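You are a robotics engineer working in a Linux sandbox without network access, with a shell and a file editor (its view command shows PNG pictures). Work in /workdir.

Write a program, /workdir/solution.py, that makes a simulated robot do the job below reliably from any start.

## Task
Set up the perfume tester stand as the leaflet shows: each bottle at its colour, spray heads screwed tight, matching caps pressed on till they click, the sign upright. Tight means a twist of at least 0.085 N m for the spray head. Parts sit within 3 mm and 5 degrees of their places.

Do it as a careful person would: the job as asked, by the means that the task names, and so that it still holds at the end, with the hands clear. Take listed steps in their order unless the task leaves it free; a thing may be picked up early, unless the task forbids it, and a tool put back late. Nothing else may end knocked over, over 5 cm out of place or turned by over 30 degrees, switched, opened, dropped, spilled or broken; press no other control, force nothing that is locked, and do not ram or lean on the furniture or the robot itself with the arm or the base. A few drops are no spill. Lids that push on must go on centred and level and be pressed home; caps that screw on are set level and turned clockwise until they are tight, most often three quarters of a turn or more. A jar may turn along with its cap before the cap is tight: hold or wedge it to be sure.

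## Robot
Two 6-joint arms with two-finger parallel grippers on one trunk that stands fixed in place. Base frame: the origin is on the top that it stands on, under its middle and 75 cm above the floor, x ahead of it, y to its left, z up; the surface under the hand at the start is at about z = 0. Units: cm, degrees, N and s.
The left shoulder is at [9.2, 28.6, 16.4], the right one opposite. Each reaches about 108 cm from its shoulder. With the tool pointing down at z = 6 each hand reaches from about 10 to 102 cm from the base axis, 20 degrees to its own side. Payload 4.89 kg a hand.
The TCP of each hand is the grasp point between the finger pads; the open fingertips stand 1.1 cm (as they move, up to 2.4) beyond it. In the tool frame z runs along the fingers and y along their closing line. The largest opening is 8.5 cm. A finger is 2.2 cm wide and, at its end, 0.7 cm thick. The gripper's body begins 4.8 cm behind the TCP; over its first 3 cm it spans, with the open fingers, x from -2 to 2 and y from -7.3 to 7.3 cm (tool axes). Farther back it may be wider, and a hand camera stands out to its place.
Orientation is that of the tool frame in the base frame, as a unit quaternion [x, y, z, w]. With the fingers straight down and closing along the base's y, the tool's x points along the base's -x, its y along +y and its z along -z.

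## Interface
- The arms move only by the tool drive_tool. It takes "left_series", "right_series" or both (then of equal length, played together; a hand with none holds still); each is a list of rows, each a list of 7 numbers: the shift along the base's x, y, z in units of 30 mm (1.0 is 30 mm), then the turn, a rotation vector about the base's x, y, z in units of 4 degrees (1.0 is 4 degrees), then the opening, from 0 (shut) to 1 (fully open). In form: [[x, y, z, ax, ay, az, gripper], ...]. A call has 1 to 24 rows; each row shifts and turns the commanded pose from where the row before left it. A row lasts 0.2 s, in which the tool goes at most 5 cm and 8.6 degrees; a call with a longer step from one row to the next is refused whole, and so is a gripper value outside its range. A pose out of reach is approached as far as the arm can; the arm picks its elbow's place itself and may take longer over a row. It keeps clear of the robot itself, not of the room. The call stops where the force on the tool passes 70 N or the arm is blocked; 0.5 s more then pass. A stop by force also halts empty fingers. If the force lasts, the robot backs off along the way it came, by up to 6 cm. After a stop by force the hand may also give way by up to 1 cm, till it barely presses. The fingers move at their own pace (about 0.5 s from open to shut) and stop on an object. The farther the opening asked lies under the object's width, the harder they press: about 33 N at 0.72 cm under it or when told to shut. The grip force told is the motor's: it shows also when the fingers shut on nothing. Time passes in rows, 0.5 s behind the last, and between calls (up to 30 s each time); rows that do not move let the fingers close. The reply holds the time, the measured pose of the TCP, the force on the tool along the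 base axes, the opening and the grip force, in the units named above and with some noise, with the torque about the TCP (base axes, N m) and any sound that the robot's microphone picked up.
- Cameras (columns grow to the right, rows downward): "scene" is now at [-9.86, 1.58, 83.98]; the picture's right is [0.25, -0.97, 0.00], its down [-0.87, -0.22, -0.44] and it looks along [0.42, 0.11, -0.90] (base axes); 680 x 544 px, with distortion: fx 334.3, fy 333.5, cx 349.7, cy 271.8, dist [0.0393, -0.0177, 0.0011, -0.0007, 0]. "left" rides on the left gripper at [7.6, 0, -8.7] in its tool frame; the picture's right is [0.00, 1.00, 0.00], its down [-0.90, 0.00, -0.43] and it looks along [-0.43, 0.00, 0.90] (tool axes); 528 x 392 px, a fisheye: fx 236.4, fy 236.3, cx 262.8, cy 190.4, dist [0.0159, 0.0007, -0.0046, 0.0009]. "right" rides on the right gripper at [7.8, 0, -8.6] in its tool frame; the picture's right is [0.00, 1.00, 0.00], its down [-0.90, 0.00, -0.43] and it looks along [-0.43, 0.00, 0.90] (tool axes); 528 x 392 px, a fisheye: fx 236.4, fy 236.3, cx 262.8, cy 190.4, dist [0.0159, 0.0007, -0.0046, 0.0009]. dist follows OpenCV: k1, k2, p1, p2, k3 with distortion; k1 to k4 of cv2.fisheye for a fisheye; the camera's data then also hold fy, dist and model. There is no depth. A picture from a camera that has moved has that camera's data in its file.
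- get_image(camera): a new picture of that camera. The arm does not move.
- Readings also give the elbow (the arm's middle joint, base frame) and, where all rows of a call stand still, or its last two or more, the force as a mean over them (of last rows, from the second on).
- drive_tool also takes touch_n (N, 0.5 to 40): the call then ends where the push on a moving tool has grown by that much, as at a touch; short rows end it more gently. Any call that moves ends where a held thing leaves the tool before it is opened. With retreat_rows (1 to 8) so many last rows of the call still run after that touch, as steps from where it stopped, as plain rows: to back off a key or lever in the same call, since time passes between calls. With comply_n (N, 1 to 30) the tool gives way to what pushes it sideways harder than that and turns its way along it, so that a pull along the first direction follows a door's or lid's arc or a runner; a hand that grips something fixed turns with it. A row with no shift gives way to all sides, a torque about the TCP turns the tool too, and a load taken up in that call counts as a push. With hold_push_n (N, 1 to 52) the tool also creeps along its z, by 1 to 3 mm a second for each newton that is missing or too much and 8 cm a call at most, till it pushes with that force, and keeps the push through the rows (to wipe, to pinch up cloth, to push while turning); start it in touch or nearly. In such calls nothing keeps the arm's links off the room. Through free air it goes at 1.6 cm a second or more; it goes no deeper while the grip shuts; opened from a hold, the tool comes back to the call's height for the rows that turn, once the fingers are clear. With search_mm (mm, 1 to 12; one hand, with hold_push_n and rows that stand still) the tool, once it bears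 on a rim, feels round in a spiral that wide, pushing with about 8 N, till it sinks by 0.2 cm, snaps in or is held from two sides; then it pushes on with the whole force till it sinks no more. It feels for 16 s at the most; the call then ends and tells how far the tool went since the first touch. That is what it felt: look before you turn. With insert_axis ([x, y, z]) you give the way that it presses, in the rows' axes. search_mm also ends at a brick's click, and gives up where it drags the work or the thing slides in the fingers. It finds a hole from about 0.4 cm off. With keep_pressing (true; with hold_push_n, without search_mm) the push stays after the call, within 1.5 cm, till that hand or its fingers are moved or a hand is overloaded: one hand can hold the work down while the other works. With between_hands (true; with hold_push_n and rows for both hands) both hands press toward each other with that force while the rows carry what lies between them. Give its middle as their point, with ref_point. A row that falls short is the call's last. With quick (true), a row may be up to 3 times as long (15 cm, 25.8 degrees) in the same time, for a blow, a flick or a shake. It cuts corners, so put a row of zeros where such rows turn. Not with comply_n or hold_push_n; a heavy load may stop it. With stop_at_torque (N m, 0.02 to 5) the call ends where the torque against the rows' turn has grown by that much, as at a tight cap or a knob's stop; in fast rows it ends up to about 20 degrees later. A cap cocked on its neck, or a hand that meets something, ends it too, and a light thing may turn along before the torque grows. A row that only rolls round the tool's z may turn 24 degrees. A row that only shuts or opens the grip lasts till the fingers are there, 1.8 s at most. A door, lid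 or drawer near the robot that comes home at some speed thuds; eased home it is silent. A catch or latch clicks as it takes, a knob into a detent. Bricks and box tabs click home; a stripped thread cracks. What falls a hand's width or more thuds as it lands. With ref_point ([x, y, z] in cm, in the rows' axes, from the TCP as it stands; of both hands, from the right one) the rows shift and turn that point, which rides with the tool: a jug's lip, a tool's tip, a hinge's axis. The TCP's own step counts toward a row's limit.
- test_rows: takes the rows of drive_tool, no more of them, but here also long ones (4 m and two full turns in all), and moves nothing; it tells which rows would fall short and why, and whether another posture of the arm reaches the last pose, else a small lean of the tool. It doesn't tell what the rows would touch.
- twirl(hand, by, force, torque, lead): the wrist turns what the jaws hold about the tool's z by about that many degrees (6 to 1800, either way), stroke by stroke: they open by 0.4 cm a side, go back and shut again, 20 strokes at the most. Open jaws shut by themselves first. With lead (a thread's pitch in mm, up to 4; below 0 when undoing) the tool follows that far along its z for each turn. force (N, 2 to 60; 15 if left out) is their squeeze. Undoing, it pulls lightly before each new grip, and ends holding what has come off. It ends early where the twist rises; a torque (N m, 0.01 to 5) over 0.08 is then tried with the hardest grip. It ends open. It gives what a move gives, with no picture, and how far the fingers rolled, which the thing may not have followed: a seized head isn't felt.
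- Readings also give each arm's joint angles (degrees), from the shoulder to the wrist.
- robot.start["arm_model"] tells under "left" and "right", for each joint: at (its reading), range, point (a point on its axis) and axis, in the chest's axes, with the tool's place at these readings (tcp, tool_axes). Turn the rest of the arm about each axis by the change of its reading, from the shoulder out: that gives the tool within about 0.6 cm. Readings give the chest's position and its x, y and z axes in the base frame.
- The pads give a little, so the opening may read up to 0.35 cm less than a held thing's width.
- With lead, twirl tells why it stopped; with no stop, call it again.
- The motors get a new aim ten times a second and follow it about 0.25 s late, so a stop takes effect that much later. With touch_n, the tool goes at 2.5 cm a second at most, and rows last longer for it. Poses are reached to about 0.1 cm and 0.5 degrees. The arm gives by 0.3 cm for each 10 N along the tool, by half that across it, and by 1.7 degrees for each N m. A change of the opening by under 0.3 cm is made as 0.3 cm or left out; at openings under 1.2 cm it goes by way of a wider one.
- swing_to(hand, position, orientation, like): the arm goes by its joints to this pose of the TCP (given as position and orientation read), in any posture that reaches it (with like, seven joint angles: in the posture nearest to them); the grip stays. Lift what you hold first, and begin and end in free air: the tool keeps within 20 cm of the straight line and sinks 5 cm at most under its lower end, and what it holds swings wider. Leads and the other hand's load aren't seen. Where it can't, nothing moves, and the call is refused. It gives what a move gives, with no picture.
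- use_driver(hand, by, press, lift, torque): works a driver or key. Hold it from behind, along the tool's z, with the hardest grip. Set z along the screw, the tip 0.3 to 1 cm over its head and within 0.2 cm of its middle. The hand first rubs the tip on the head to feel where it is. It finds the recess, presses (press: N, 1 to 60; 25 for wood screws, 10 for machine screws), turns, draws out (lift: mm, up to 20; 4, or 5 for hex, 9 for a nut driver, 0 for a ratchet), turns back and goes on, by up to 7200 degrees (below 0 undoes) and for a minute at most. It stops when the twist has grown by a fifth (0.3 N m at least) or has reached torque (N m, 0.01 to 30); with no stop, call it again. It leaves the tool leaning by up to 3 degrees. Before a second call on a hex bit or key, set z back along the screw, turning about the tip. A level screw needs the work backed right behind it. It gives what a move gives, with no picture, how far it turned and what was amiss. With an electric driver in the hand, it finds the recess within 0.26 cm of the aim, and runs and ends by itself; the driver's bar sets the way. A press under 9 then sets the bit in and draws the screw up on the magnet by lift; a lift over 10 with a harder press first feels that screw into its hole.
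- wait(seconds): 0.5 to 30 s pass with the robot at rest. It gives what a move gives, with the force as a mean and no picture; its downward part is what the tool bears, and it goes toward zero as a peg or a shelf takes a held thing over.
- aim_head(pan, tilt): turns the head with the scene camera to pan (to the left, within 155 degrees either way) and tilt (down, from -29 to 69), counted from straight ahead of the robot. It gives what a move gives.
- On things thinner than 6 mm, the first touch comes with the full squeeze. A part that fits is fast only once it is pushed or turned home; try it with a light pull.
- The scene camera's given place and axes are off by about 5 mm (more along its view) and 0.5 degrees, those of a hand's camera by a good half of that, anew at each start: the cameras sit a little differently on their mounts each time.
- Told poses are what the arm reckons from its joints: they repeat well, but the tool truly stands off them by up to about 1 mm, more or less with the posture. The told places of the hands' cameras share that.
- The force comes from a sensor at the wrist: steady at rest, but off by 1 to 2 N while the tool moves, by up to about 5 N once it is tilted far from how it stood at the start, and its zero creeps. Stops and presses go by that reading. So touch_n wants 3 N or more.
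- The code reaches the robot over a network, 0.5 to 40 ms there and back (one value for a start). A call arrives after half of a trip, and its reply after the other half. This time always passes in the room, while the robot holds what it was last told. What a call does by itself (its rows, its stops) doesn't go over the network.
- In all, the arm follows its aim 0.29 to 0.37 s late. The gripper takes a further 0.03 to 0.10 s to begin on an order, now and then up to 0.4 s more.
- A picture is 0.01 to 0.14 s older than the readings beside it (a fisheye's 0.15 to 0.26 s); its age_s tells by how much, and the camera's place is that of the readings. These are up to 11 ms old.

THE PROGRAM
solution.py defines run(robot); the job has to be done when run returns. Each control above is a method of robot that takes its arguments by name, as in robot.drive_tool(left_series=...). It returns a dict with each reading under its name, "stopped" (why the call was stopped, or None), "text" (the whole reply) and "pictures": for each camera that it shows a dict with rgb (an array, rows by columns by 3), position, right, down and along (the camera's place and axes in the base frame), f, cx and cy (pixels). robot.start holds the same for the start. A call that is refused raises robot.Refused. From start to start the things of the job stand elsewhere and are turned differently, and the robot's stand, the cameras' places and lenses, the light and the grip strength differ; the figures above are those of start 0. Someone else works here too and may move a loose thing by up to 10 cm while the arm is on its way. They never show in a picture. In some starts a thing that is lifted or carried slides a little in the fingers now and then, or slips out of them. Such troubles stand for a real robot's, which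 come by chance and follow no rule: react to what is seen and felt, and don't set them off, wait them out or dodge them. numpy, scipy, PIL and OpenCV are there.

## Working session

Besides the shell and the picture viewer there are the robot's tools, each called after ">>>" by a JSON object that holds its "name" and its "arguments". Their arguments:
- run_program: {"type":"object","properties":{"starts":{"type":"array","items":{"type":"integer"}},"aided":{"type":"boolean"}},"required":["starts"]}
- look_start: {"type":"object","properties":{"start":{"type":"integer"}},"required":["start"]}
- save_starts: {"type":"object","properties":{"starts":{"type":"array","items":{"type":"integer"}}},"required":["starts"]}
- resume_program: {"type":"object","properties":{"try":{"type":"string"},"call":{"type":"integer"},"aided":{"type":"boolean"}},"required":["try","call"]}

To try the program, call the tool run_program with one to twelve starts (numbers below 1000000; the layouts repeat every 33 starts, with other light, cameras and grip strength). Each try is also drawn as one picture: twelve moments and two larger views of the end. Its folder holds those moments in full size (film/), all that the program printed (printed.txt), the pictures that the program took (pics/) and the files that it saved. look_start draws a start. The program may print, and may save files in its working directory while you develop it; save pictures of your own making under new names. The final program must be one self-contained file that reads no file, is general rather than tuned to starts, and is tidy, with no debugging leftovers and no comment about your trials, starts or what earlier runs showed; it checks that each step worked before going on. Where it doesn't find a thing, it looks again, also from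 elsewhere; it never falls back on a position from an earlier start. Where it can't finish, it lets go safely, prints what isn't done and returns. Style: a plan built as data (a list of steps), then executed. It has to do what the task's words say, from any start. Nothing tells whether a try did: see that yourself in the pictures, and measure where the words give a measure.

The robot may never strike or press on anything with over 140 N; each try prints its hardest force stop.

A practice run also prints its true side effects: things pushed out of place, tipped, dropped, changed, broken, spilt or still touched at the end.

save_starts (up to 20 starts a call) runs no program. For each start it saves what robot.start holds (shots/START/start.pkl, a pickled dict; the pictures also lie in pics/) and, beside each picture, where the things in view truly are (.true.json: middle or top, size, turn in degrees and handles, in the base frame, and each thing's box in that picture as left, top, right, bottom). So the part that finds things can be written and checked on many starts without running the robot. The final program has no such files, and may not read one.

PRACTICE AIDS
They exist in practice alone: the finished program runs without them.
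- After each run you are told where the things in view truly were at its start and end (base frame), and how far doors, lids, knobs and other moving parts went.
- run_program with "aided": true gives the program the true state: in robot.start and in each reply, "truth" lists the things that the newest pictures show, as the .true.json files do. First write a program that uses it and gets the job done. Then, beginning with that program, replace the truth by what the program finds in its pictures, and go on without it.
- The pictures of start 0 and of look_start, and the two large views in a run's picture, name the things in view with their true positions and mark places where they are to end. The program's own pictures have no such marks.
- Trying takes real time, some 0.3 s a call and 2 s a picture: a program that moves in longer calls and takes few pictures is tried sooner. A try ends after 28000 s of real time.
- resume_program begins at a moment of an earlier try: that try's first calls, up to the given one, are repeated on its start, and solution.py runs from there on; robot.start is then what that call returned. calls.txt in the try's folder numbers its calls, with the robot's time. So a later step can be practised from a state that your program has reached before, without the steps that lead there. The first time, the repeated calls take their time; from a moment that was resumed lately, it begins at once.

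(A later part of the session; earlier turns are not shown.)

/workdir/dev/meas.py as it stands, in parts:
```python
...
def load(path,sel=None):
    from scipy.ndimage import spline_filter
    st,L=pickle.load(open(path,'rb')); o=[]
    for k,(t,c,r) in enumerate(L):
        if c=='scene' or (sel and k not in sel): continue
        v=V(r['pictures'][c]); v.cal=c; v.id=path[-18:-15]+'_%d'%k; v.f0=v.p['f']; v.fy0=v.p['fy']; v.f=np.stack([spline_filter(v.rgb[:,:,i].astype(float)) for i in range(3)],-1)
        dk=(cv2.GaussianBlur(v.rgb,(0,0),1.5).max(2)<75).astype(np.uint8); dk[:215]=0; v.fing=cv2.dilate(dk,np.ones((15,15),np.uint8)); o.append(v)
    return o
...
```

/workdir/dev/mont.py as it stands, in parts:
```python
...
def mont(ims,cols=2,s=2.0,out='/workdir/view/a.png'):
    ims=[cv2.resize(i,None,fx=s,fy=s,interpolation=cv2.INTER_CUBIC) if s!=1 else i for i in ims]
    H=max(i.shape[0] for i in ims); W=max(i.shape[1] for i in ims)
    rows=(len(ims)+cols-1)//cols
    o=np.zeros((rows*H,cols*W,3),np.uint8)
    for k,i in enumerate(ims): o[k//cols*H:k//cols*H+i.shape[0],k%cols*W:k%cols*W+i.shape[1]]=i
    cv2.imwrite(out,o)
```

View /workdir/view/a.png

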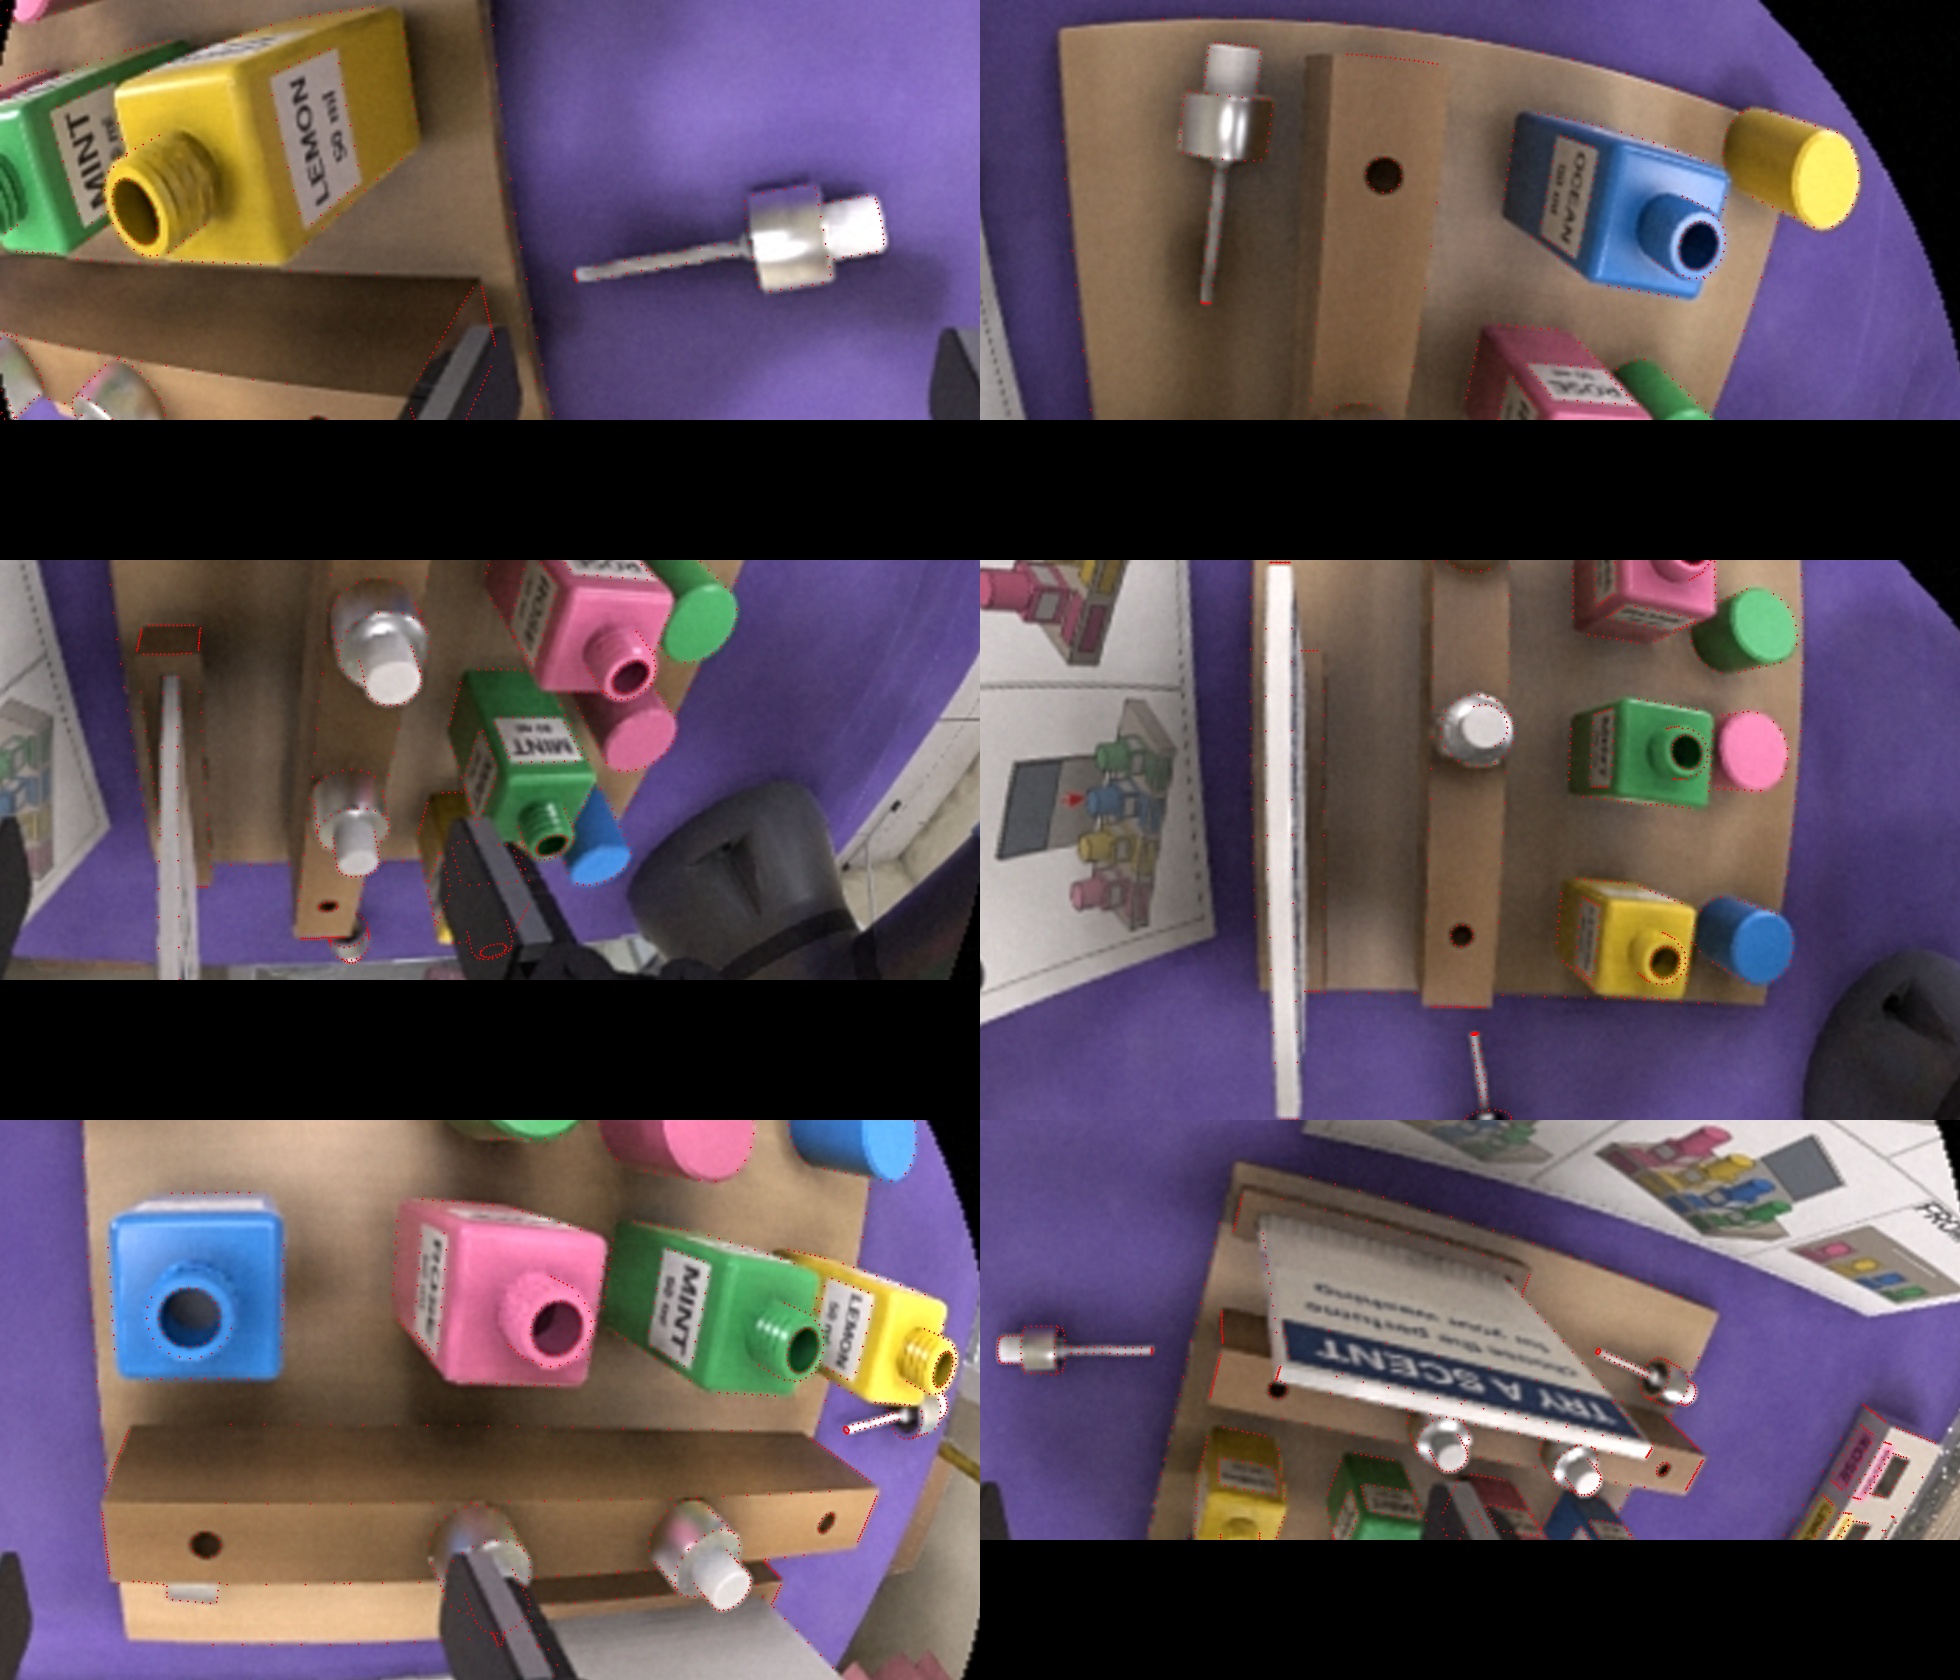

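```bash
cd /workdir; cat > dev/base1.py <<'E'
import numpy as np, pickle, time
from scipy.spatial.transform import Rotation as Rot
A=np.array
def down(yaw=0,lean=0,laz=0):
    R=Rot.from_euler('z',yaw,degrees=True).as_matrix()@np.diag([-1.,1,-1])
    ax=np.array([-np.sin(np.radians(laz)),np.cos(np.radians(laz)),0])
    return Rot.from_rotvec(ax*np.radians(lean)).as_matrix()@R
def ik(h,R,p):
    s=1 if h=='left' else -1; B=A([6,42*s,16.39]); z=R[:,2]; W=p-24.2*z-B
    ph=np.arctan2(W[1],W[0])+s*np.arcsin(13.4/np.hypot(*W[:2])); n=A([-np.sin(ph),np.cos(ph),0]); e=np.cross(z,n); e/=np.linalg.norm(e)
    return np.degrees(np.arctan2(np.cross(-e,R[:,0])@-z,-e@R[:,0]))
class Bot:
    def __init__(s,robot):
        s.r=robot; s.last=robot.start; s.grip={'left':1.0,'right':1.0}; s.log=[]
    def pose(s,h): return A(s.last[h+'_position'],float),Rot.from_quat(s.last[h+'_orientation']).as_matrix()
    def show(s,h,tag=''):
        r=s.last; keys={'time','stopped','text','truth','pictures','chest position','chest axes','head pan, tilt'}
        ex=[l for l in r['text'].split('\n') if not l.startswith(('left','right','time','chest','head pan'))]
        print(tag,'t',r['time'],r[h+'_position'],(Rot.from_matrix(s.pose(h)[1]@np.diag([-1.,1,-1])).as_euler('zxy',degrees=True)).round(1),'F',r[h+'_force'],'T',r[h+'_torque'],'w',r[h+'_width'],r[h+'_grip_force'],r['stopped'],ex,[k for k in r if k not in keys and not k.startswith(('left','right'))])
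    def drive(s,h,rows,**kw):
        for i in range(0,len(rows),24):
            s.last=s.r.drive_tool(**{h+'_series':[[float(x) for x in r] for r in rows[i:i+24]]},**kw)
            if s.last['stopped']: print('STOP',s.last['stopped']); break
        return s.last
    def move(s,h,p,R=None,g=None,step=4.0,astep=7.0,still=0,**kw):
        p0,R0=s.pose(h); p=A(p,float)
        if R is None: R=R0
        if g is not None: s.grip[h]=g
        d=p-p0; ax=np.cross(R0[:,2],R[:,2]); an=np.arctan2(np.linalg.norm(ax),R0[:,2]@R[:,2]); ax=ax/(np.linalg.norm(ax)+1e-12)*an
        a0,a1=ik(h,R0,p0),ik(h,R,p)
        if abs(a1)>174: print('LIMIT',a1)
        def at(u):
            Q=Rot.from_rotvec(ax*u).as_matrix()@R0; P=p0+d*u
            return Q@Rot.from_euler('z',ik(h,Q,P)-(a0+(a1-a0)*u),degrees=True).as_matrix()
        n=max(1,int(np.ceil(np.linalg.norm(d)/step)))
        while 1:
            Q=[at(k/n) for k in range(n+1)]; rv=[Rot.from_matrix(b@a.T).as_rotvec(degrees=True) for a,b in zip(Q,Q[1:])]
            if np.linalg.norm(rv,axis=1).max()<astep and (n>1 or abs(a1-a0)<90): break
            n+=1
        return s.drive(h,[list(d/n/3)+list(r/4)+[s.grip[h]] for r in rv]+[[0]*6+[s.grip[h]]]*still,**kw)
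    def hold(s,h,n=2,g=None,**kw):
        if g is not None: s.grip[h]=g
        return s.drive(h,[[0]*6+[s.grip[h]]]*n,**kw)
    def snap(s,cam,tag='',names=()):
        r=s.r.get_image(camera=cam); s.log.append((s.last,cam,r))
        for t in r.get('truth',[]):
            if any(n in t['name'] for n in names): print('   truth',len(s.log)-1,t['name'],t['centre'],t['yaw'],t['tilt'],t['foot_top_z'])
        return r
E
cat dev/base1.py > solution.py; cat >> solution.py <<'E'
def run(robot):
  try: go(robot)
  finally: pickle.dump((robot.start,b.log),open('log.pkl','wb'))
def go(robot):
    global b
    b=Bot(robot); h='left'; S=lambda t:b.show(h,t)
    b.move('right',[40,-45,34],down(0))
    b.move(h,[35,30,34],down(0)); b.move(h,[28.09,13.15,12],down(0),0.6,still=2); S('pre')
    for k in range(2): b.hold(h); S('hold')
    for k in range(3): b.drive(h,[[0.01,0,0,0,0,0,0.6],[0]*6+[0.6]]); S('+0.03')
    for k in range(2): b.drive(h,[[0,0,0,0,0,0.1,0.6],[0]*6+[0.6]]); S('+0.4deg')
    b.move(h,[28.09,13.15,7.2],down(0),touch_n=5); S('down')
    b.hold(h,1,0.0); S('shut'); b.hold(h,3); S('shut'); b.snap(h,names=['blue ocean'])
    b.move(h,[28.09,13.15,17],down(0),still=2); S('lift'); b.snap(h,names=['blue ocean'])
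    yaw=-179.4; Rs=Rot.from_euler('z',yaw,degrees=True).as_matrix(); c=A([27.582,-17.653,0])
    pk=c+Rs@A([3.2,-1.2,0]); R=down(yaw+90)
    b.move(h,pk+[0.15,0.1,17],R); b.move(h,pk+[0.15,0.1,10.6],R,still=2); S('over'); b.snap(h,names=['blue ocean'])
    b.move(h,pk+[0.15,0.1,8],R,step=0.2,touch_n=4); S('touch')
    b.hold(h,3,hold_push_n=10,search_mm=4); S('search'); b.snap(h,names=['blue ocean','tester stand'])
    b.move(h,b.pose(h)[0]-[0,0,3],None,step=0.3,touch_n=8); S('bottom'); b.hold(h,3);S('rest')
    b.hold(h,1,0.55); S('open'); b.snap(h,names=['blue ocean','tester stand'])
    b.move(h,pk+[0,0,18],R,still=2); b.snap(h,names=['blue ocean'])
    # head
    b.move(h,[34.89,20.33,18],down(90),0.45,still=2); b.snap(h)
    b.move(h,[34.89,20.33,8.45],down(90),touch_n=5,still=2); S('down')
    b.hold(h,1,0.0); S('shut'); b.snap(h)
    b.move(h,[34.89,20.33,20],down(90),still=2); S('lift'); b.snap(h)
    b.move(h,pk+[0,0,20],R); b.move(h,pk+[0,0,16.8],R,still=2); S('over'); b.snap(h)
    b.move(h,pk+[0.12,0,12],R,step=1,touch_n=4); S('in')
    b.move(h,pk+[0.12,0,9],R,step=0.15,touch_n=3); S('touch'); b.hold(h,3); S('rest'); b.snap(h,names=['spray head'])
    b.hold(h,3,hold_push_n=5,search_mm=3); S('search'); b.snap(h,names=['spray head'])
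    for k in range(5):
        b.last=robot.twirl(hand=h,by=360,force=15,torque=0.11,lead=2.5); S('twirl'); b.grip[h]=b.last[h+'_width']/8.5;b.snap(h,names=['spray head','tester stand'])
        if b.last['stopped']: break
    b.hold(h,1,0.5); b.move(h,pk+[0,0,18],R,still=2); b.snap(h,names=['spray head'])
    # cap
    b.move(h,[21.39,34.72,18],down(-90),0.55); b.move(h,[21.39,34.72,8],down(-90),still=2); S('pre'); b.snap(h)
    b.move(h,[21.39,34.72,4.8],down(-90),touch_n=5); S('down'); b.hold(h,1,0.0); S('shut')
    b.move(h,[21.39,34.72,18],down(-90),still=2); S('lift'); b.snap(h,names=['blue tester cap'])
    b.move(h,pk+[0,0,18],R); b.move(h,pk+[0,0,15],R,still=2); S('over'); b.snap(h)
    b.move(h,pk+[0,0,11],R,step=0.2,touch_n=4); S('touch'); b.snap(h,names=['blue tester cap'])
    for f in (10,20,30,45):
        b.hold(h,5,hold_push_n=f); S('push%d'%f); b.snap(h,names=['blue tester cap'])
    b.hold(h,1,0.6); b.move(h,pk+[0,0,20],R,still=2); b.snap(h,names=['blue tester cap'])
    # sign
    b.move(h,[40.2,30.91,22],down(90),0.3,still=2); b.snap(h)
    Rg=down(90,3.85,180); top=A([41.136-15*0.0671,30.912,15.77])
    b.move(h,top-Rg[:,2]*4,Rg); b.move(h,top+Rg[:,2]*0.6,Rg,touch_n=5); S('down'); b.hold(h,1,0.0); S('shut')
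    b.move(h,top-Rg[:,2]*14,Rg,still=2); S('lift'); b.snap(h,names=['sign'])
    sl=c+Rs@A([0,4.4,0]); R=down(yaw+180+0)
    R=down(yaw+180)
    R=Rot.from_euler('z',0,degrees=True).as_matrix()@R
    b.move(h,sl+[0,0,29],R); b.move(h,sl+[0.1,0.1,18.6],R,still=2); S('over'); b.snap(h,names=['sign'])
    b.move(h,sl+[0.1,0.1,16],R,step=0.2,touch_n=4); S('touch')
    b.hold(h,3,hold_push_n=10,search_mm=4); S('search'); b.snap(h,names=['sign','tester stand'])
    b.move(h,b.pose(h)[0]-[0,0,3],None,step=0.3,touch_n=8); S('bottom')
    b.hold(h,1,0.3); b.move(h,sl+[0,0,28],R,still=2); b.snap(h,names=['sign','tester stand'])
E
```

```text
(no output)
```

>>> {"name": "run_program", "arguments": {"starts": [0], "aided": true}}

```text
start 0: the program ran to its end; ended at 226 s after 94 calls; force stops 0; side effects: none; picture: runs/005_start0/film.png
truly, at the start (base frame, cm): tester stand middle [27.5, -17.6, 1.8], turned -179.0 degrees; pink rose tester middle [28.0, 20.4, 4.6], turned -90.0 degrees; yellow lemon tester middle [28.0, 34.8, 4.6], turned -90.0 degrees; blue ocean tester middle [28.0, 13.2, 4.6], turned -90.0 degrees; green mint tester middle [28.0, 27.6, 4.6], turned -90.0 degrees; scent sign middle [40.5, 31.0, 8.3], turned -90.0 degrees; spray head middle [32.5, 44.0, 1.2], turned -168.0 degrees; pink tester cap middle [22.9, 26.6, 2.7], turned 102.0 degrees; spray head middle [34.8, 27.6, 5.0], turned -90.0 degrees; yellow tester cap middle [20.0, 10.7, 2.7], turned 35.0 degrees; spray head middle [34.8, 20.4, 5.0], turned -90.0 degrees; blue tester cap middle [21.3, 34.8, 2.7], turned -90.0 degrees; spray head middle [38.5, 14.1, 2.0], turned -6.0 degrees; green tester cap middle [22.6, 21.1, 2.7], turned 126.0 degrees; perfume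 bottle trigger middle [66.2, -13.8, 2.9], turned to -0.0 degrees (shut 0.0, open 16.0); perfume spray bottle middle [62.9, -20.7, 2.9], turned 173.0 degrees
truly, at the end (base frame, cm): tester stand middle [27.5, -17.6, 1.8], turned -179.0 degrees; pink rose tester middle [28.0, 20.4, 4.6], turned -90.0 degrees; yellow lemon tester middle [28.0, 34.8, 4.6], turned -90.0 degrees; blue ocean tester middle [24.3, -16.5, 5.0], turned -179.0 degrees; green mint tester middle [28.0, 27.6, 4.6], turned -90.0 degrees; scent sign middle [27.6, -22.1, 10.1], turned -179.0 degrees; spray head middle [32.5, 44.0, 1.2], turned -168.0 degrees; pink tester cap middle [22.9, 26.6, 2.7], turned 102.0 degrees; spray head middle [34.8, 27.6, 5.0], turned -90.0 degrees; yellow tester cap middle [20.0, 10.7, 2.7], turned 35.0 degrees; spray head middle [24.3, -16.5, 6.6], turned 92.0 degrees; blue tester cap middle [21.3, 34.8, 2.7], turned -90.0 degrees; spray head middle [38.5, 14.1, 2.0], turned -6.0 degrees; green tester cap middle [22.6, 21.1, 2.7], turned 126.0 degrees; bagged beige trousers middle [35.2, -47.3, 2.9], turned -103.0 degrees; open laundry bag middle [36.5, -47.7, 2.1]
truly, parts that move: perfume bottle trigger turns from 0 (shut) to 16 (open) degrees: -0 at the start, -0 to -0 on the way, -0 at the end
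4, 0.26, -0.21] w 0.0 22.8 None [] []
   truth 22 blue tester cap [21.3, 34.8, 2.7] -90.0 0 [0.8, 4.6]
   truth 23 blue tester cap [21.3, 34.8, 2.7] -90.0 0 [0.8, 4.6]
down t 194.0 [40.19, 30.86, 15.23] [90.1  0.1 -4. ] F [0.9, -0.4, 0.5] T [0.04, 0.15, 0.03] w 2.51 0.0 None [] []
shut t 195.1 [40.09, 30.83, 15.21] [90.1  0.1 -4. ] F [0.9, -0.4, 0.5] T [0.12, 0.17, 0.03] w 0.49 30.2 None [] []
lift t 196.9 [39.21, 30.92, 29.72] [89.6 -0.1 -3.8] F [0.6, -0.7, -0.6] T [0.09, 0.09, 0.0] w 0.49 30.0 None [] []
   truth 25 scent sign [39.7, 31.0, 22.8] -90.0 4 [15.3, 30.3]
over t 202.9 [27.76, -21.91, 18.65] [ 0.9  0.  -0.1] F [0.8, -0.3, 0.0] T [0.04, 0.12, 0.02] w 0.49 30.2 None [] []
   truth 26 scent sign [27.9, -21.9, 11.7] -179.0 0 [4.2, 19.2]
STOP stopped in row 6 (left hand): the force on the tool changed by as much as was asked; the commanded pose now lies on the row's line, as far along as the tool got
touch t 204.7 [27.74, -21.91, 18.05] [ 0.9  0.  -0.2] F [1.0, -0.6, 0.9] T [0.08, 0.08, 0.02] w 0.49 30.5 stopped in row 6 (left hand): the force on the tool changed by as much as was asked; the commanded pose now lies on the row's line, as far along as the tool got ["stopped in row 6 (left hand): the force on the tool changed by as much as was asked; the commanded pose now lies on the row's line, as far along as the tool got"] ['stopped in row 6 (left hand)']
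search t 221.9 [27.46, -22.1, 17.23] [ 1.5  0.1 -1. ] F [2.2, 0.0, 4.2] T [0.25, -0.31, -0.13] w 0.53 30.4 None ['the left tool went since the first touch: [-0.31, -0.19, -0.8]'] ['the left tool went since the first touch']
   truth 27 tester stand [27.5, -17.6, 1.8] -179.0 0 [0.0, 3.6]
   truth 27 scent sign [28.3, -22.1, 10.4] -179.0 8 [2.2, 18.7]
STOP stopped in row 3 (left hand): the force on the tool changed by as much as was asked; the commanded pose now lies on the row's line, as far along as the tool got
bottom t 223.2 [27.31, -22.11, 17.14] [ 1.4  0.2 -0.3] F [1.5, -0.5, -0.2] T [0.22, 0.1, -0.05] w 0.49 30.2 stopped in row 3 (left hand): the force on the tool changed by as much as was asked; the commanded pose now lies on the row's line, as far along as the tool got ["stopped in row 3 (left hand): the force on the tool changed by as much as was asked; the commanded pose now lies on the row's line, as far along as the tool got"] ['stopped in row 3 (left hand)']
   truth 28 tester stand [27.5, -17.6, 1.8] -179.0 0 [0.0, 3.6]
   truth 28 scent sign [27.6, -22.1, 10.1] -179.0 11 [1.6, 18.6]
```

```bash
cd /workdir; cat runs/005_start0/printed.txt | cut -c1-420
```

```text
pre t 7.0 [28.06, 13.1, 12.02] [ 0.2 -0.3  0.1] F [0.2, -0.5, 0.4] T [0.08, 0.04, 0.0] w 5.13 0.0 None [] []
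hold t 8.0 [28.06, 13.11, 12.02] [ 0.5 -0.3  0.1] F [0.4, -0.5, 0.5] T [0.09, 0.06, -0.01] w 5.13 0.0 None [] []
hold t 9.1 [28.06, 13.11, 12.02] [ 0.5 -0.3  0.1] F [0.3, -0.6, 0.6] T [0.1, 0.05, -0.01] w 5.13 0.1 None [] []
+0.03 t 10.2 [28.13, 13.04, 12.01] [ 0.5 -0.3  0.1] F [0.5, 0.2, 0.0] T [-0.02, 0.06, 0.0] w 5.13 0.0 None [] []
+0.03 t 11.2 [28.13, 13.04, 12.01] [ 0.5 -0.3  0.1] F [0.5, 0.0, 0.3] T [0.02, 0.07, -0.01] w 5.13 0.0 None [] []
+0.03 t 12.3 [28.13, 13.04, 12.01] [ 0.5 -0.3  0.1] F [0.4, 0.0, 0.2] T [0.01, 0.07, -0.01] w 5.13 0.0 None [] []
+0.4deg t 13.3 [28.13, 13.04, 12.01] [ 0.5 -0.3  0.1] F [0.6, -0.1, 0.2] T [0.02, 0.1, -0.01] w 5.13 0.1 None [] []
+0.4deg t 14.4 [28.21, 13.08, 12.02] [ 0.9 -0.3  0.1] F [0.1, -0.2, 0.0] T [0.04, 0.03, 0.0] w 5.13 0.0 None [] []
down t 17.0 [28.08, 13.11, 7.24] [ 0.3 -0.1 -0.3] F [-0.4, -0.1, 0.4] T [0.02, -0.05, 0.01] w 5.13 0.0 None [] []
shut t 18.7 [28.06, 13.16, 7.25] [ 0.1 -0.1 -0.3] F [0.5, -0.3, -0.1] T [0.09, 0.08, 0.01] w 3.61 32.8 None [] []
shut t 20.0 [28.06, 13.16, 7.25] [ 0.1 -0.1 -0.3] F [0.2, -0.4, -0.2] T [0.08, 0.04, 0.01] w 3.61 32.6 None [] []
   truth 0 blue ocean tester [28.0, 13.1, 4.6] -90.0 0 [0.8, 8.4]
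lift t 21.7 [28.05, 13.11, 16.96] [0.1 0.1 0. ] F [0.0, -0.4, -1.8] T [0.05, 0.0, -0.01] w 3.61 32.5 None [] []
   truth 1 blue ocean tester [28.0, 13.1, 14.3] -90.0 1 [10.5, 18.2]
over t 27.0 [24.56, -16.38, 10.62] [-89.4   0.2   0.2] F [0.1, 0.1, -0.6] T [-0.01, 0.02, 0.0] w 3.61 32.4 None [] []
   truth 2 blue ocean tester [24.6, -16.3, 8.0] -179.0 1 [4.2, 11.8]
STOP stopped in row 6 (left hand): the force on the tool changed by as much as was asked; the commanded pose now lies on the row's line, as far along as the tool got
touch t 28.8 [24.6, -16.4, 10.06] [-89.4   0.2   0.2] F [0.5, -0.6, 1.0] T [0.11, 0.04, 0.03] w 3.61 33.0 stopped in row 6 (left hand): the force on the tool changed by as much as was asked; the commanded pose now lies on the row's line, as far along as the tool got ["stopped in row 6 (left hand): the force on the tool changed by as much as was asked; the commanded pose now lies on the row's line, as far along as the
STOP stopped in row 3 (left hand): it sank and bears again, or is held from two sides; the commanded pose is now the measured one
search t 35.1 [24.32, -16.59, 7.62] [-89.2  -0.7   0.2] F [0.0, -0.1, 1.5] T [0.05, 0.09, 0.0] w 3.61 32.4 stopped in row 3 (left hand): it sank and bears again, or is held from two sides; the commanded pose is now the measured one ['the left tool went since the first touch: [-0.26, -0.21, -2.42]', 'stopped in row 3 (left hand): it sank and bears again, or is held from two sides; the commanded pose is now the measure
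   truth 3 tester stand [27.5, -17.6, 1.8] -179.0 0 [0.0, 3.6]
   truth 3 blue ocean tester [24.3, -16.5, 5.0] -179.0 0 [1.2, 8.8]
STOP stopped in row 3 (left hand): the force on the tool changed by as much as was asked; the commanded pose now lies on the row's line, as far along as the tool got
bottom t 36.3 [24.33, -16.6, 7.61] [-89.2  -0.6   0.2] F [0.1, 0.0, 2.0] T [0.05, 0.04, 0.01] w 3.61 32.6 stopped in row 3 (left hand): the force on the tool changed by as much as was asked; the commanded pose now lies on the row's line, as far along as the tool got ["stopped in row 3 (left hand): the force on the tool changed by as much as was asked; the commanded pose now lies on the row's line, as far along as the
rest t 37.5 [24.33, -16.6, 7.61] [-89.2  -0.6   0.2] F [0.5, -0.6, 0.7] T [0.08, 0.05, 0.0] w 3.61 32.6 None [] []
open t 38.6 [24.33, -16.6, 7.61] [-89.2  -0.6   0.2] F [0.4, -0.1, 0.5] T [0.03, 0.06, 0.01] w 4.64 0.0 None [] []
   truth 4 tester stand [27.5, -17.6, 1.8] -179.0 0 [0.0, 3.6]
   truth 4 blue ocean tester [24.3, -16.5, 5.0] -179.0 0 [1.2, 8.8]
   truth 5 blue ocean tester [24.3, -16.5, 5.0] -179.0 0 [1.2, 8.8]
down t 52.8 [34.88, 20.34, 8.52] [89.8 -0.2  0.1] F [0.0, 0.0, 0.4] T [0.0, -0.01, 0.01] w 3.84 0.0 None [] []
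shut t 53.8 [34.87, 20.34, 8.52] [89.8 -0.2  0.1] F [0.0, -0.5, 0.4] T [0.07, 0.0, 0.01] w 2.32 33.3 None [] []
lift t 55.5 [34.94, 20.37, 20.01] [90.3  0.2  0.2] F [0.6, -0.5, -0.7] T [0.08, 0.07, 0.0] w 2.32 32.6 None [] []
over t 64.0 [24.46, -16.48, 16.85] [-89.7  -0.1   0.1] F [0.2, -0.8, -0.1] T [0.11, 0.04, 0.02] w 2.32 32.4 None [] []
in t 66.6 [24.44, -16.52, 11.97] [-89.   -0.1   0.1] F [0.4, -0.4, 0.2] T [0.05, 0.06, 0.02] w 2.32 32.5 None [] []
STOP stopped in row 6 (left hand): the force on the tool changed by as much as was asked; the commanded pose now lies on the row's line, as far along as the tool got
touch t 68.2 [24.45, -16.51, 11.52] [-89.   -0.1   0.1] F [0.6, 0.1, 0.5] T [0.0, 0.08, 0.01] w 2.32 33.1 stopped in row 6 (left hand): the force on the tool changed by as much as was asked; the commanded pose now lies on the row's line, as far along as the tool got ["stopped in row 6 (left hand): the force on the tool changed by as much as was asked; the commanded pose now lies on the row's line, as far along as the
rest t 69.5 [24.44, -16.51, 11.51] [-89.   -0.1   0.1] F [0.6, 0.0, 0.3] T [0.0, 0.09, 0.0] w 2.32 32.6 None [] []
   truth 10 spray head [32.5, 44.0, 1.2] -168.0 89 [-0.1, 2.4]
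   truth 10 spray head [34.8, 27.6, 5.0] -90.0 0 [1.2, 8.8]
   truth 10 spray head [24.4, -16.6, 8.0] 91.0 0 [4.2, 11.8]
   truth 10 spray head [38.5, 14.1, 2.0] -6.0 89 [0.7, 3.2]
search t 87.6 [24.26, -16.42, 10.68] [-89.5  -0.2   0.4] F [0.6, 0.0, 5.8] T [0.15, 0.12, 0.01] w 2.32 33.2 None ['the left tool went since the first touch: [-0.17, 0.07, -0.11]'] ['the left tool went since the first touch']
   truth 11 spray head [32.5, 44.0, 1.2] -168.0 89 [-0.1, 2.4]
   truth 11 spray head [34.8, 27.6, 5.0] -90.0 0 [1.2, 8.8]
   truth 11 spray head [24.3, -16.5, 7.2] 91.0 0 [3.4, 11.0]
   truth 11 spray head [38.5, 14.1, 2.0] -6.0 89 [0.7, 3.2]
twirl t 115.3 [24.27, -16.4, 10.53] [-89.6  -0.2   0.3] F [0.6, -0.6, -0.6] T [0.09, 0.08, 0.0] w 3.57 0.0 None ['fingers rolled: 360.0', 'strokes: 4'] ['fingers rolled', 'strokes']
   truth 12 tester stand [27.5, -17.6, 1.8] -179.0 0 [0.0, 3.6]
   truth 12 spray head [32.5, 44.0, 1.2] -168.0 89 [-0.1, 2.4]
   truth 12 spray head [34.8, 27.6, 5.0] -90.0 0 [1.2, 8.8]
   truth 12 spray head [24.3, -16.5, 6.9] 91.0 0 [3.1, 10.7]
   truth 12 spray head [38.5, 14.1, 2.0] -6.0 89 [0.7, 3.2]
twirl t 151.2 [24.3, -16.46, 10.27] [-86.6  -0.1   0.4] F [0.7, -0.7, -0.1] T [0.1, 0.11, 0.0] w 3.57 0.0 the twist at the wrist rose to the torque asked for ['fingers rolled: 316.0', 'strokes: 5', 'stopped: the twist at the wrist rose to the torque asked for'] ['fingers rolled', 'strokes']
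   truth 13 tester stand [27.5, -17.6, 1.8] -179.0 0 [0.0, 3.6]
   truth 13 spray head [32.5, 44.0, 1.2] -168.0 89 [-0.1, 2.4]
   truth 13 spray head [34.8, 27.6, 5.0] -90.0 0 [1.2, 8.8]
   truth 13 spray head [24.3, -16.5, 6.6] 93.0 0 [2.8, 10.4]
   truth 13 spray head [38.5, 14.1, 2.0] -6.0 89 [0.7, 3.2]
   truth 14 spray head [32.5, 44.0, 1.2] -168.0 89 [-0.1, 2.4]
   truth 14 spray head [34.8, 27.6, 5.0] -90.0 0 [1.2, 8.8]
   truth 14 spray head [24.3, -16.5, 6.6] 93.0 0 [2.8, 10.4]
   truth 14 spray head [38.5, 14.1, 2.0] -6.0 89 [0.7, 3.2]
pre t 159.8 [21.48, 31.64, 17.98] [-98.9   0.1   0.1] F [1.0, -0.9, 0.6] T [0.13, 0.14, 0.0] w 4.64 0.1 None [] []
down t 160.7 [21.48, 31.64, 17.98] [-98.9   0.1   0.1] F [1.0, -1.0, 0.5] T [0.14, 0.14, 0.01] w 4.64 0.1 None [] []
shut t 162.0 [21.48, 31.64, 17.98] [-98.9   0.1   0.1] F [0.9, -1.2, 0.3] T [0.17, 0.13, 0.01] w 0.0 26.5 None [] []
lift t 163.0 [21.43, 33.8, 17.94] [-92.5   0.2  -0. ] F [1.0, -0.8, -0.2] T [0.09, 0.14, 0.01] w 0.0 26.5 None [] []
   truth 16 blue tester cap [21.3, 34.8, 2.7] -90.0 0 [0.8, 4.6]
over t 169.2 [24.44, -16.46, 15.06] [-89.    0.3  -0.2] F [0.9, -0.6, 0.8] T [0.09, 0.13, 0.01] w 0.0 26.6 None [] []
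STOP stopped in row 14 (left hand): the force on the tool changed by as much as was asked; the commanded pose now lies on the row's line, as far along as the tool got
touch t 172.6 [24.44, -16.47, 12.82] [-89.7  -0.1  -0.2] F [0.5, -0.5, 1.4] T [0.13, 0.1, 0.01] w 0.0 26.5 stopped in row 14 (left hand): the force on the tool changed by as much as was asked; the commanded pose now lies on the row's line, as far along as the tool got ["stopped in row 14 (left hand): the force on the tool changed by as much as was asked; the commanded pose now lies on the row's line, as far along as 
   truth 18 blue tester cap [21.3, 34.8, 2.7] -90.0 0 [0.8, 4.6]
push10 t 174.3 [24.45, -16.49, 12.81] [-89.7  -0.2  -0.3] F [-0.4, 1.4, 9.7] T [0.22, 0.13, -0.03] w 0.0 22.7 None [] []
   truth 19 blue tester cap [21.3, 34.8, 2.7] -90.0 0 [0.8, 4.6]
push20 t 176.0 [24.47, -16.52, 12.8] [-89.8  -0.2  -0.4] F [-1.7, 4.1, 19.1] T [0.23, 0.15, -0.09] w 0.0 23.2 None [] []
   truth 20 blue tester cap [21.3, 34.8, 2.7] -90.0 0 [0.8, 4.6]
push30 t 177.7 [24.48, -16.51, 12.79] [-89.8  -0.4  -0.4] F [-2.6, 4.6, 29.7] T [0.26, 0.18, -0.12] w 0.0 23.0 None [] []
   truth 21 blue tester cap [21.3, 34.8, 2.7] -90.0 0 [0.8, 4.6]
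push45 t 179.4 [24.5, -16.57, 12.76] [-90.   -0.5  -0.5] F [-4.2, 8.1, 45.7] T [0.4, 0.26, -0.21] w 0.0 22.8 None [] []
   truth 22 blue tester cap [21.3, 34.8, 2.7] -90.0 0 [0.8, 4.6]
   truth 23 blue tester cap [21.3, 34.8, 2.7] -90.0 0 [0.8, 4.6]
down t 194.0 [40.19, 30.86, 15.23] [90.1  0.1 -4. ] F [0.9, -0.4, 0.5] T [0.04, 0.15, 0.03] w 2.51 0.0 None [] []
shut t 195.1 [40.09, 30.83, 15.21] [90.1  0.1 -4. ] F [0.9, -0.4, 0.5] T [0.12, 0.17, 0.03] w 0.49 30.2 None [] []
lift t 196.9 [39.21, 30.92, 29.72] [89.6 -0.1 -3.8] F [0.6, -0.7, -0.6] T [0.09, 0.09, 0.0] w 0.49 30.0 None [] []
   truth 25 scent sign [39.7, 31.0, 22.8] -90.0 4 [15.3, 30.3]
over t 202.9 [27.76, -21.91, 18.65] [ 0.9  0.  -0.1] F [0.8, -0.3, 0.0] T [0.04, 0.12, 0.02] w 0.49 30.2 None [] []
   truth 26 scent sign [27.9, -21.9, 11.7] -179.0 0 [4.2, 19.2]
STOP stopped in row 6 (left hand): the force on the tool changed by as much as was asked; the commanded pose now lies on the row's line, as far along as the tool got
touch t 204.7 [27.74, -21.91, 18.05] [ 0.9  0.  -0.2] F [1.0, -0.6, 0.9] T [0.08, 0.08, 0.02] w 0.49 30.5 stopped in row 6 (left hand): the force on the tool changed by as much as was asked; the commanded pose now lies on the row's line, as far along as the tool got ["stopped in row 6 (left hand): the force on the tool changed by as much as was asked; the commanded pose now lies on the row's line, as far along as the
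search t 221.9 [27.46, -22.1, 17.23] [ 1.5  0.1 -1. ] F [2.2, 0.0, 4.2] T [0.25, -0.31, -0.13] w 0.53 30.4 None ['the left tool went since the first touch: [-0.31, -0.19, -0.8]'] ['the left tool went since the first touch']
   truth 27 tester stand [27.5, -17.6, 1.8] -179.0 0 [0.0, 3.6]
   truth 27 scent sign [28.3, -22.1, 10.4] -179.0 8 [2.2, 18.7]
STOP stopped in row 3 (left hand): the force on the tool changed by as much as was asked; the commanded pose now lies on the row's line, as far along as the tool got
bottom t 223.2 [27.31, -22.11, 17.14] [ 1.4  0.2 -0.3] F [1.5, -0.5, -0.2] T [0.22, 0.1, -0.05] w 0.49 30.2 stopped in row 3 (left hand): the force on the tool changed by as much as was asked; the commanded pose now lies on the row's line, as far along as the tool got ["stopped in row 3 (left hand): the force on the tool changed by as much as was asked; the commanded pose now lies on the row's line, as far along as t
   truth 28 tester stand [27.5, -17.6, 1.8] -179.0 0 [0.0, 3.6]
   truth 28 scent sign [27.6, -22.1, 10.1] -179.0 11 [1.6, 18.6]
```

```bash
cd /workdir; python3 -c "
import sys; sys.path.insert(0,'dev')
from cam0 import *; from mont import *
st,L=pickle.load(open('runs/005_start0/log.pkl','rb'))
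I=[r['pictures'][c]['rgb'][:,:,::-1].copy() for t,c,r in L]
mont([I[k][40:330,130:400] for k in (1,2,4,8,9,11,13,14,24,25,26,27)],4,1.8,'view/b.png')
"
```

```text
(no output)
```

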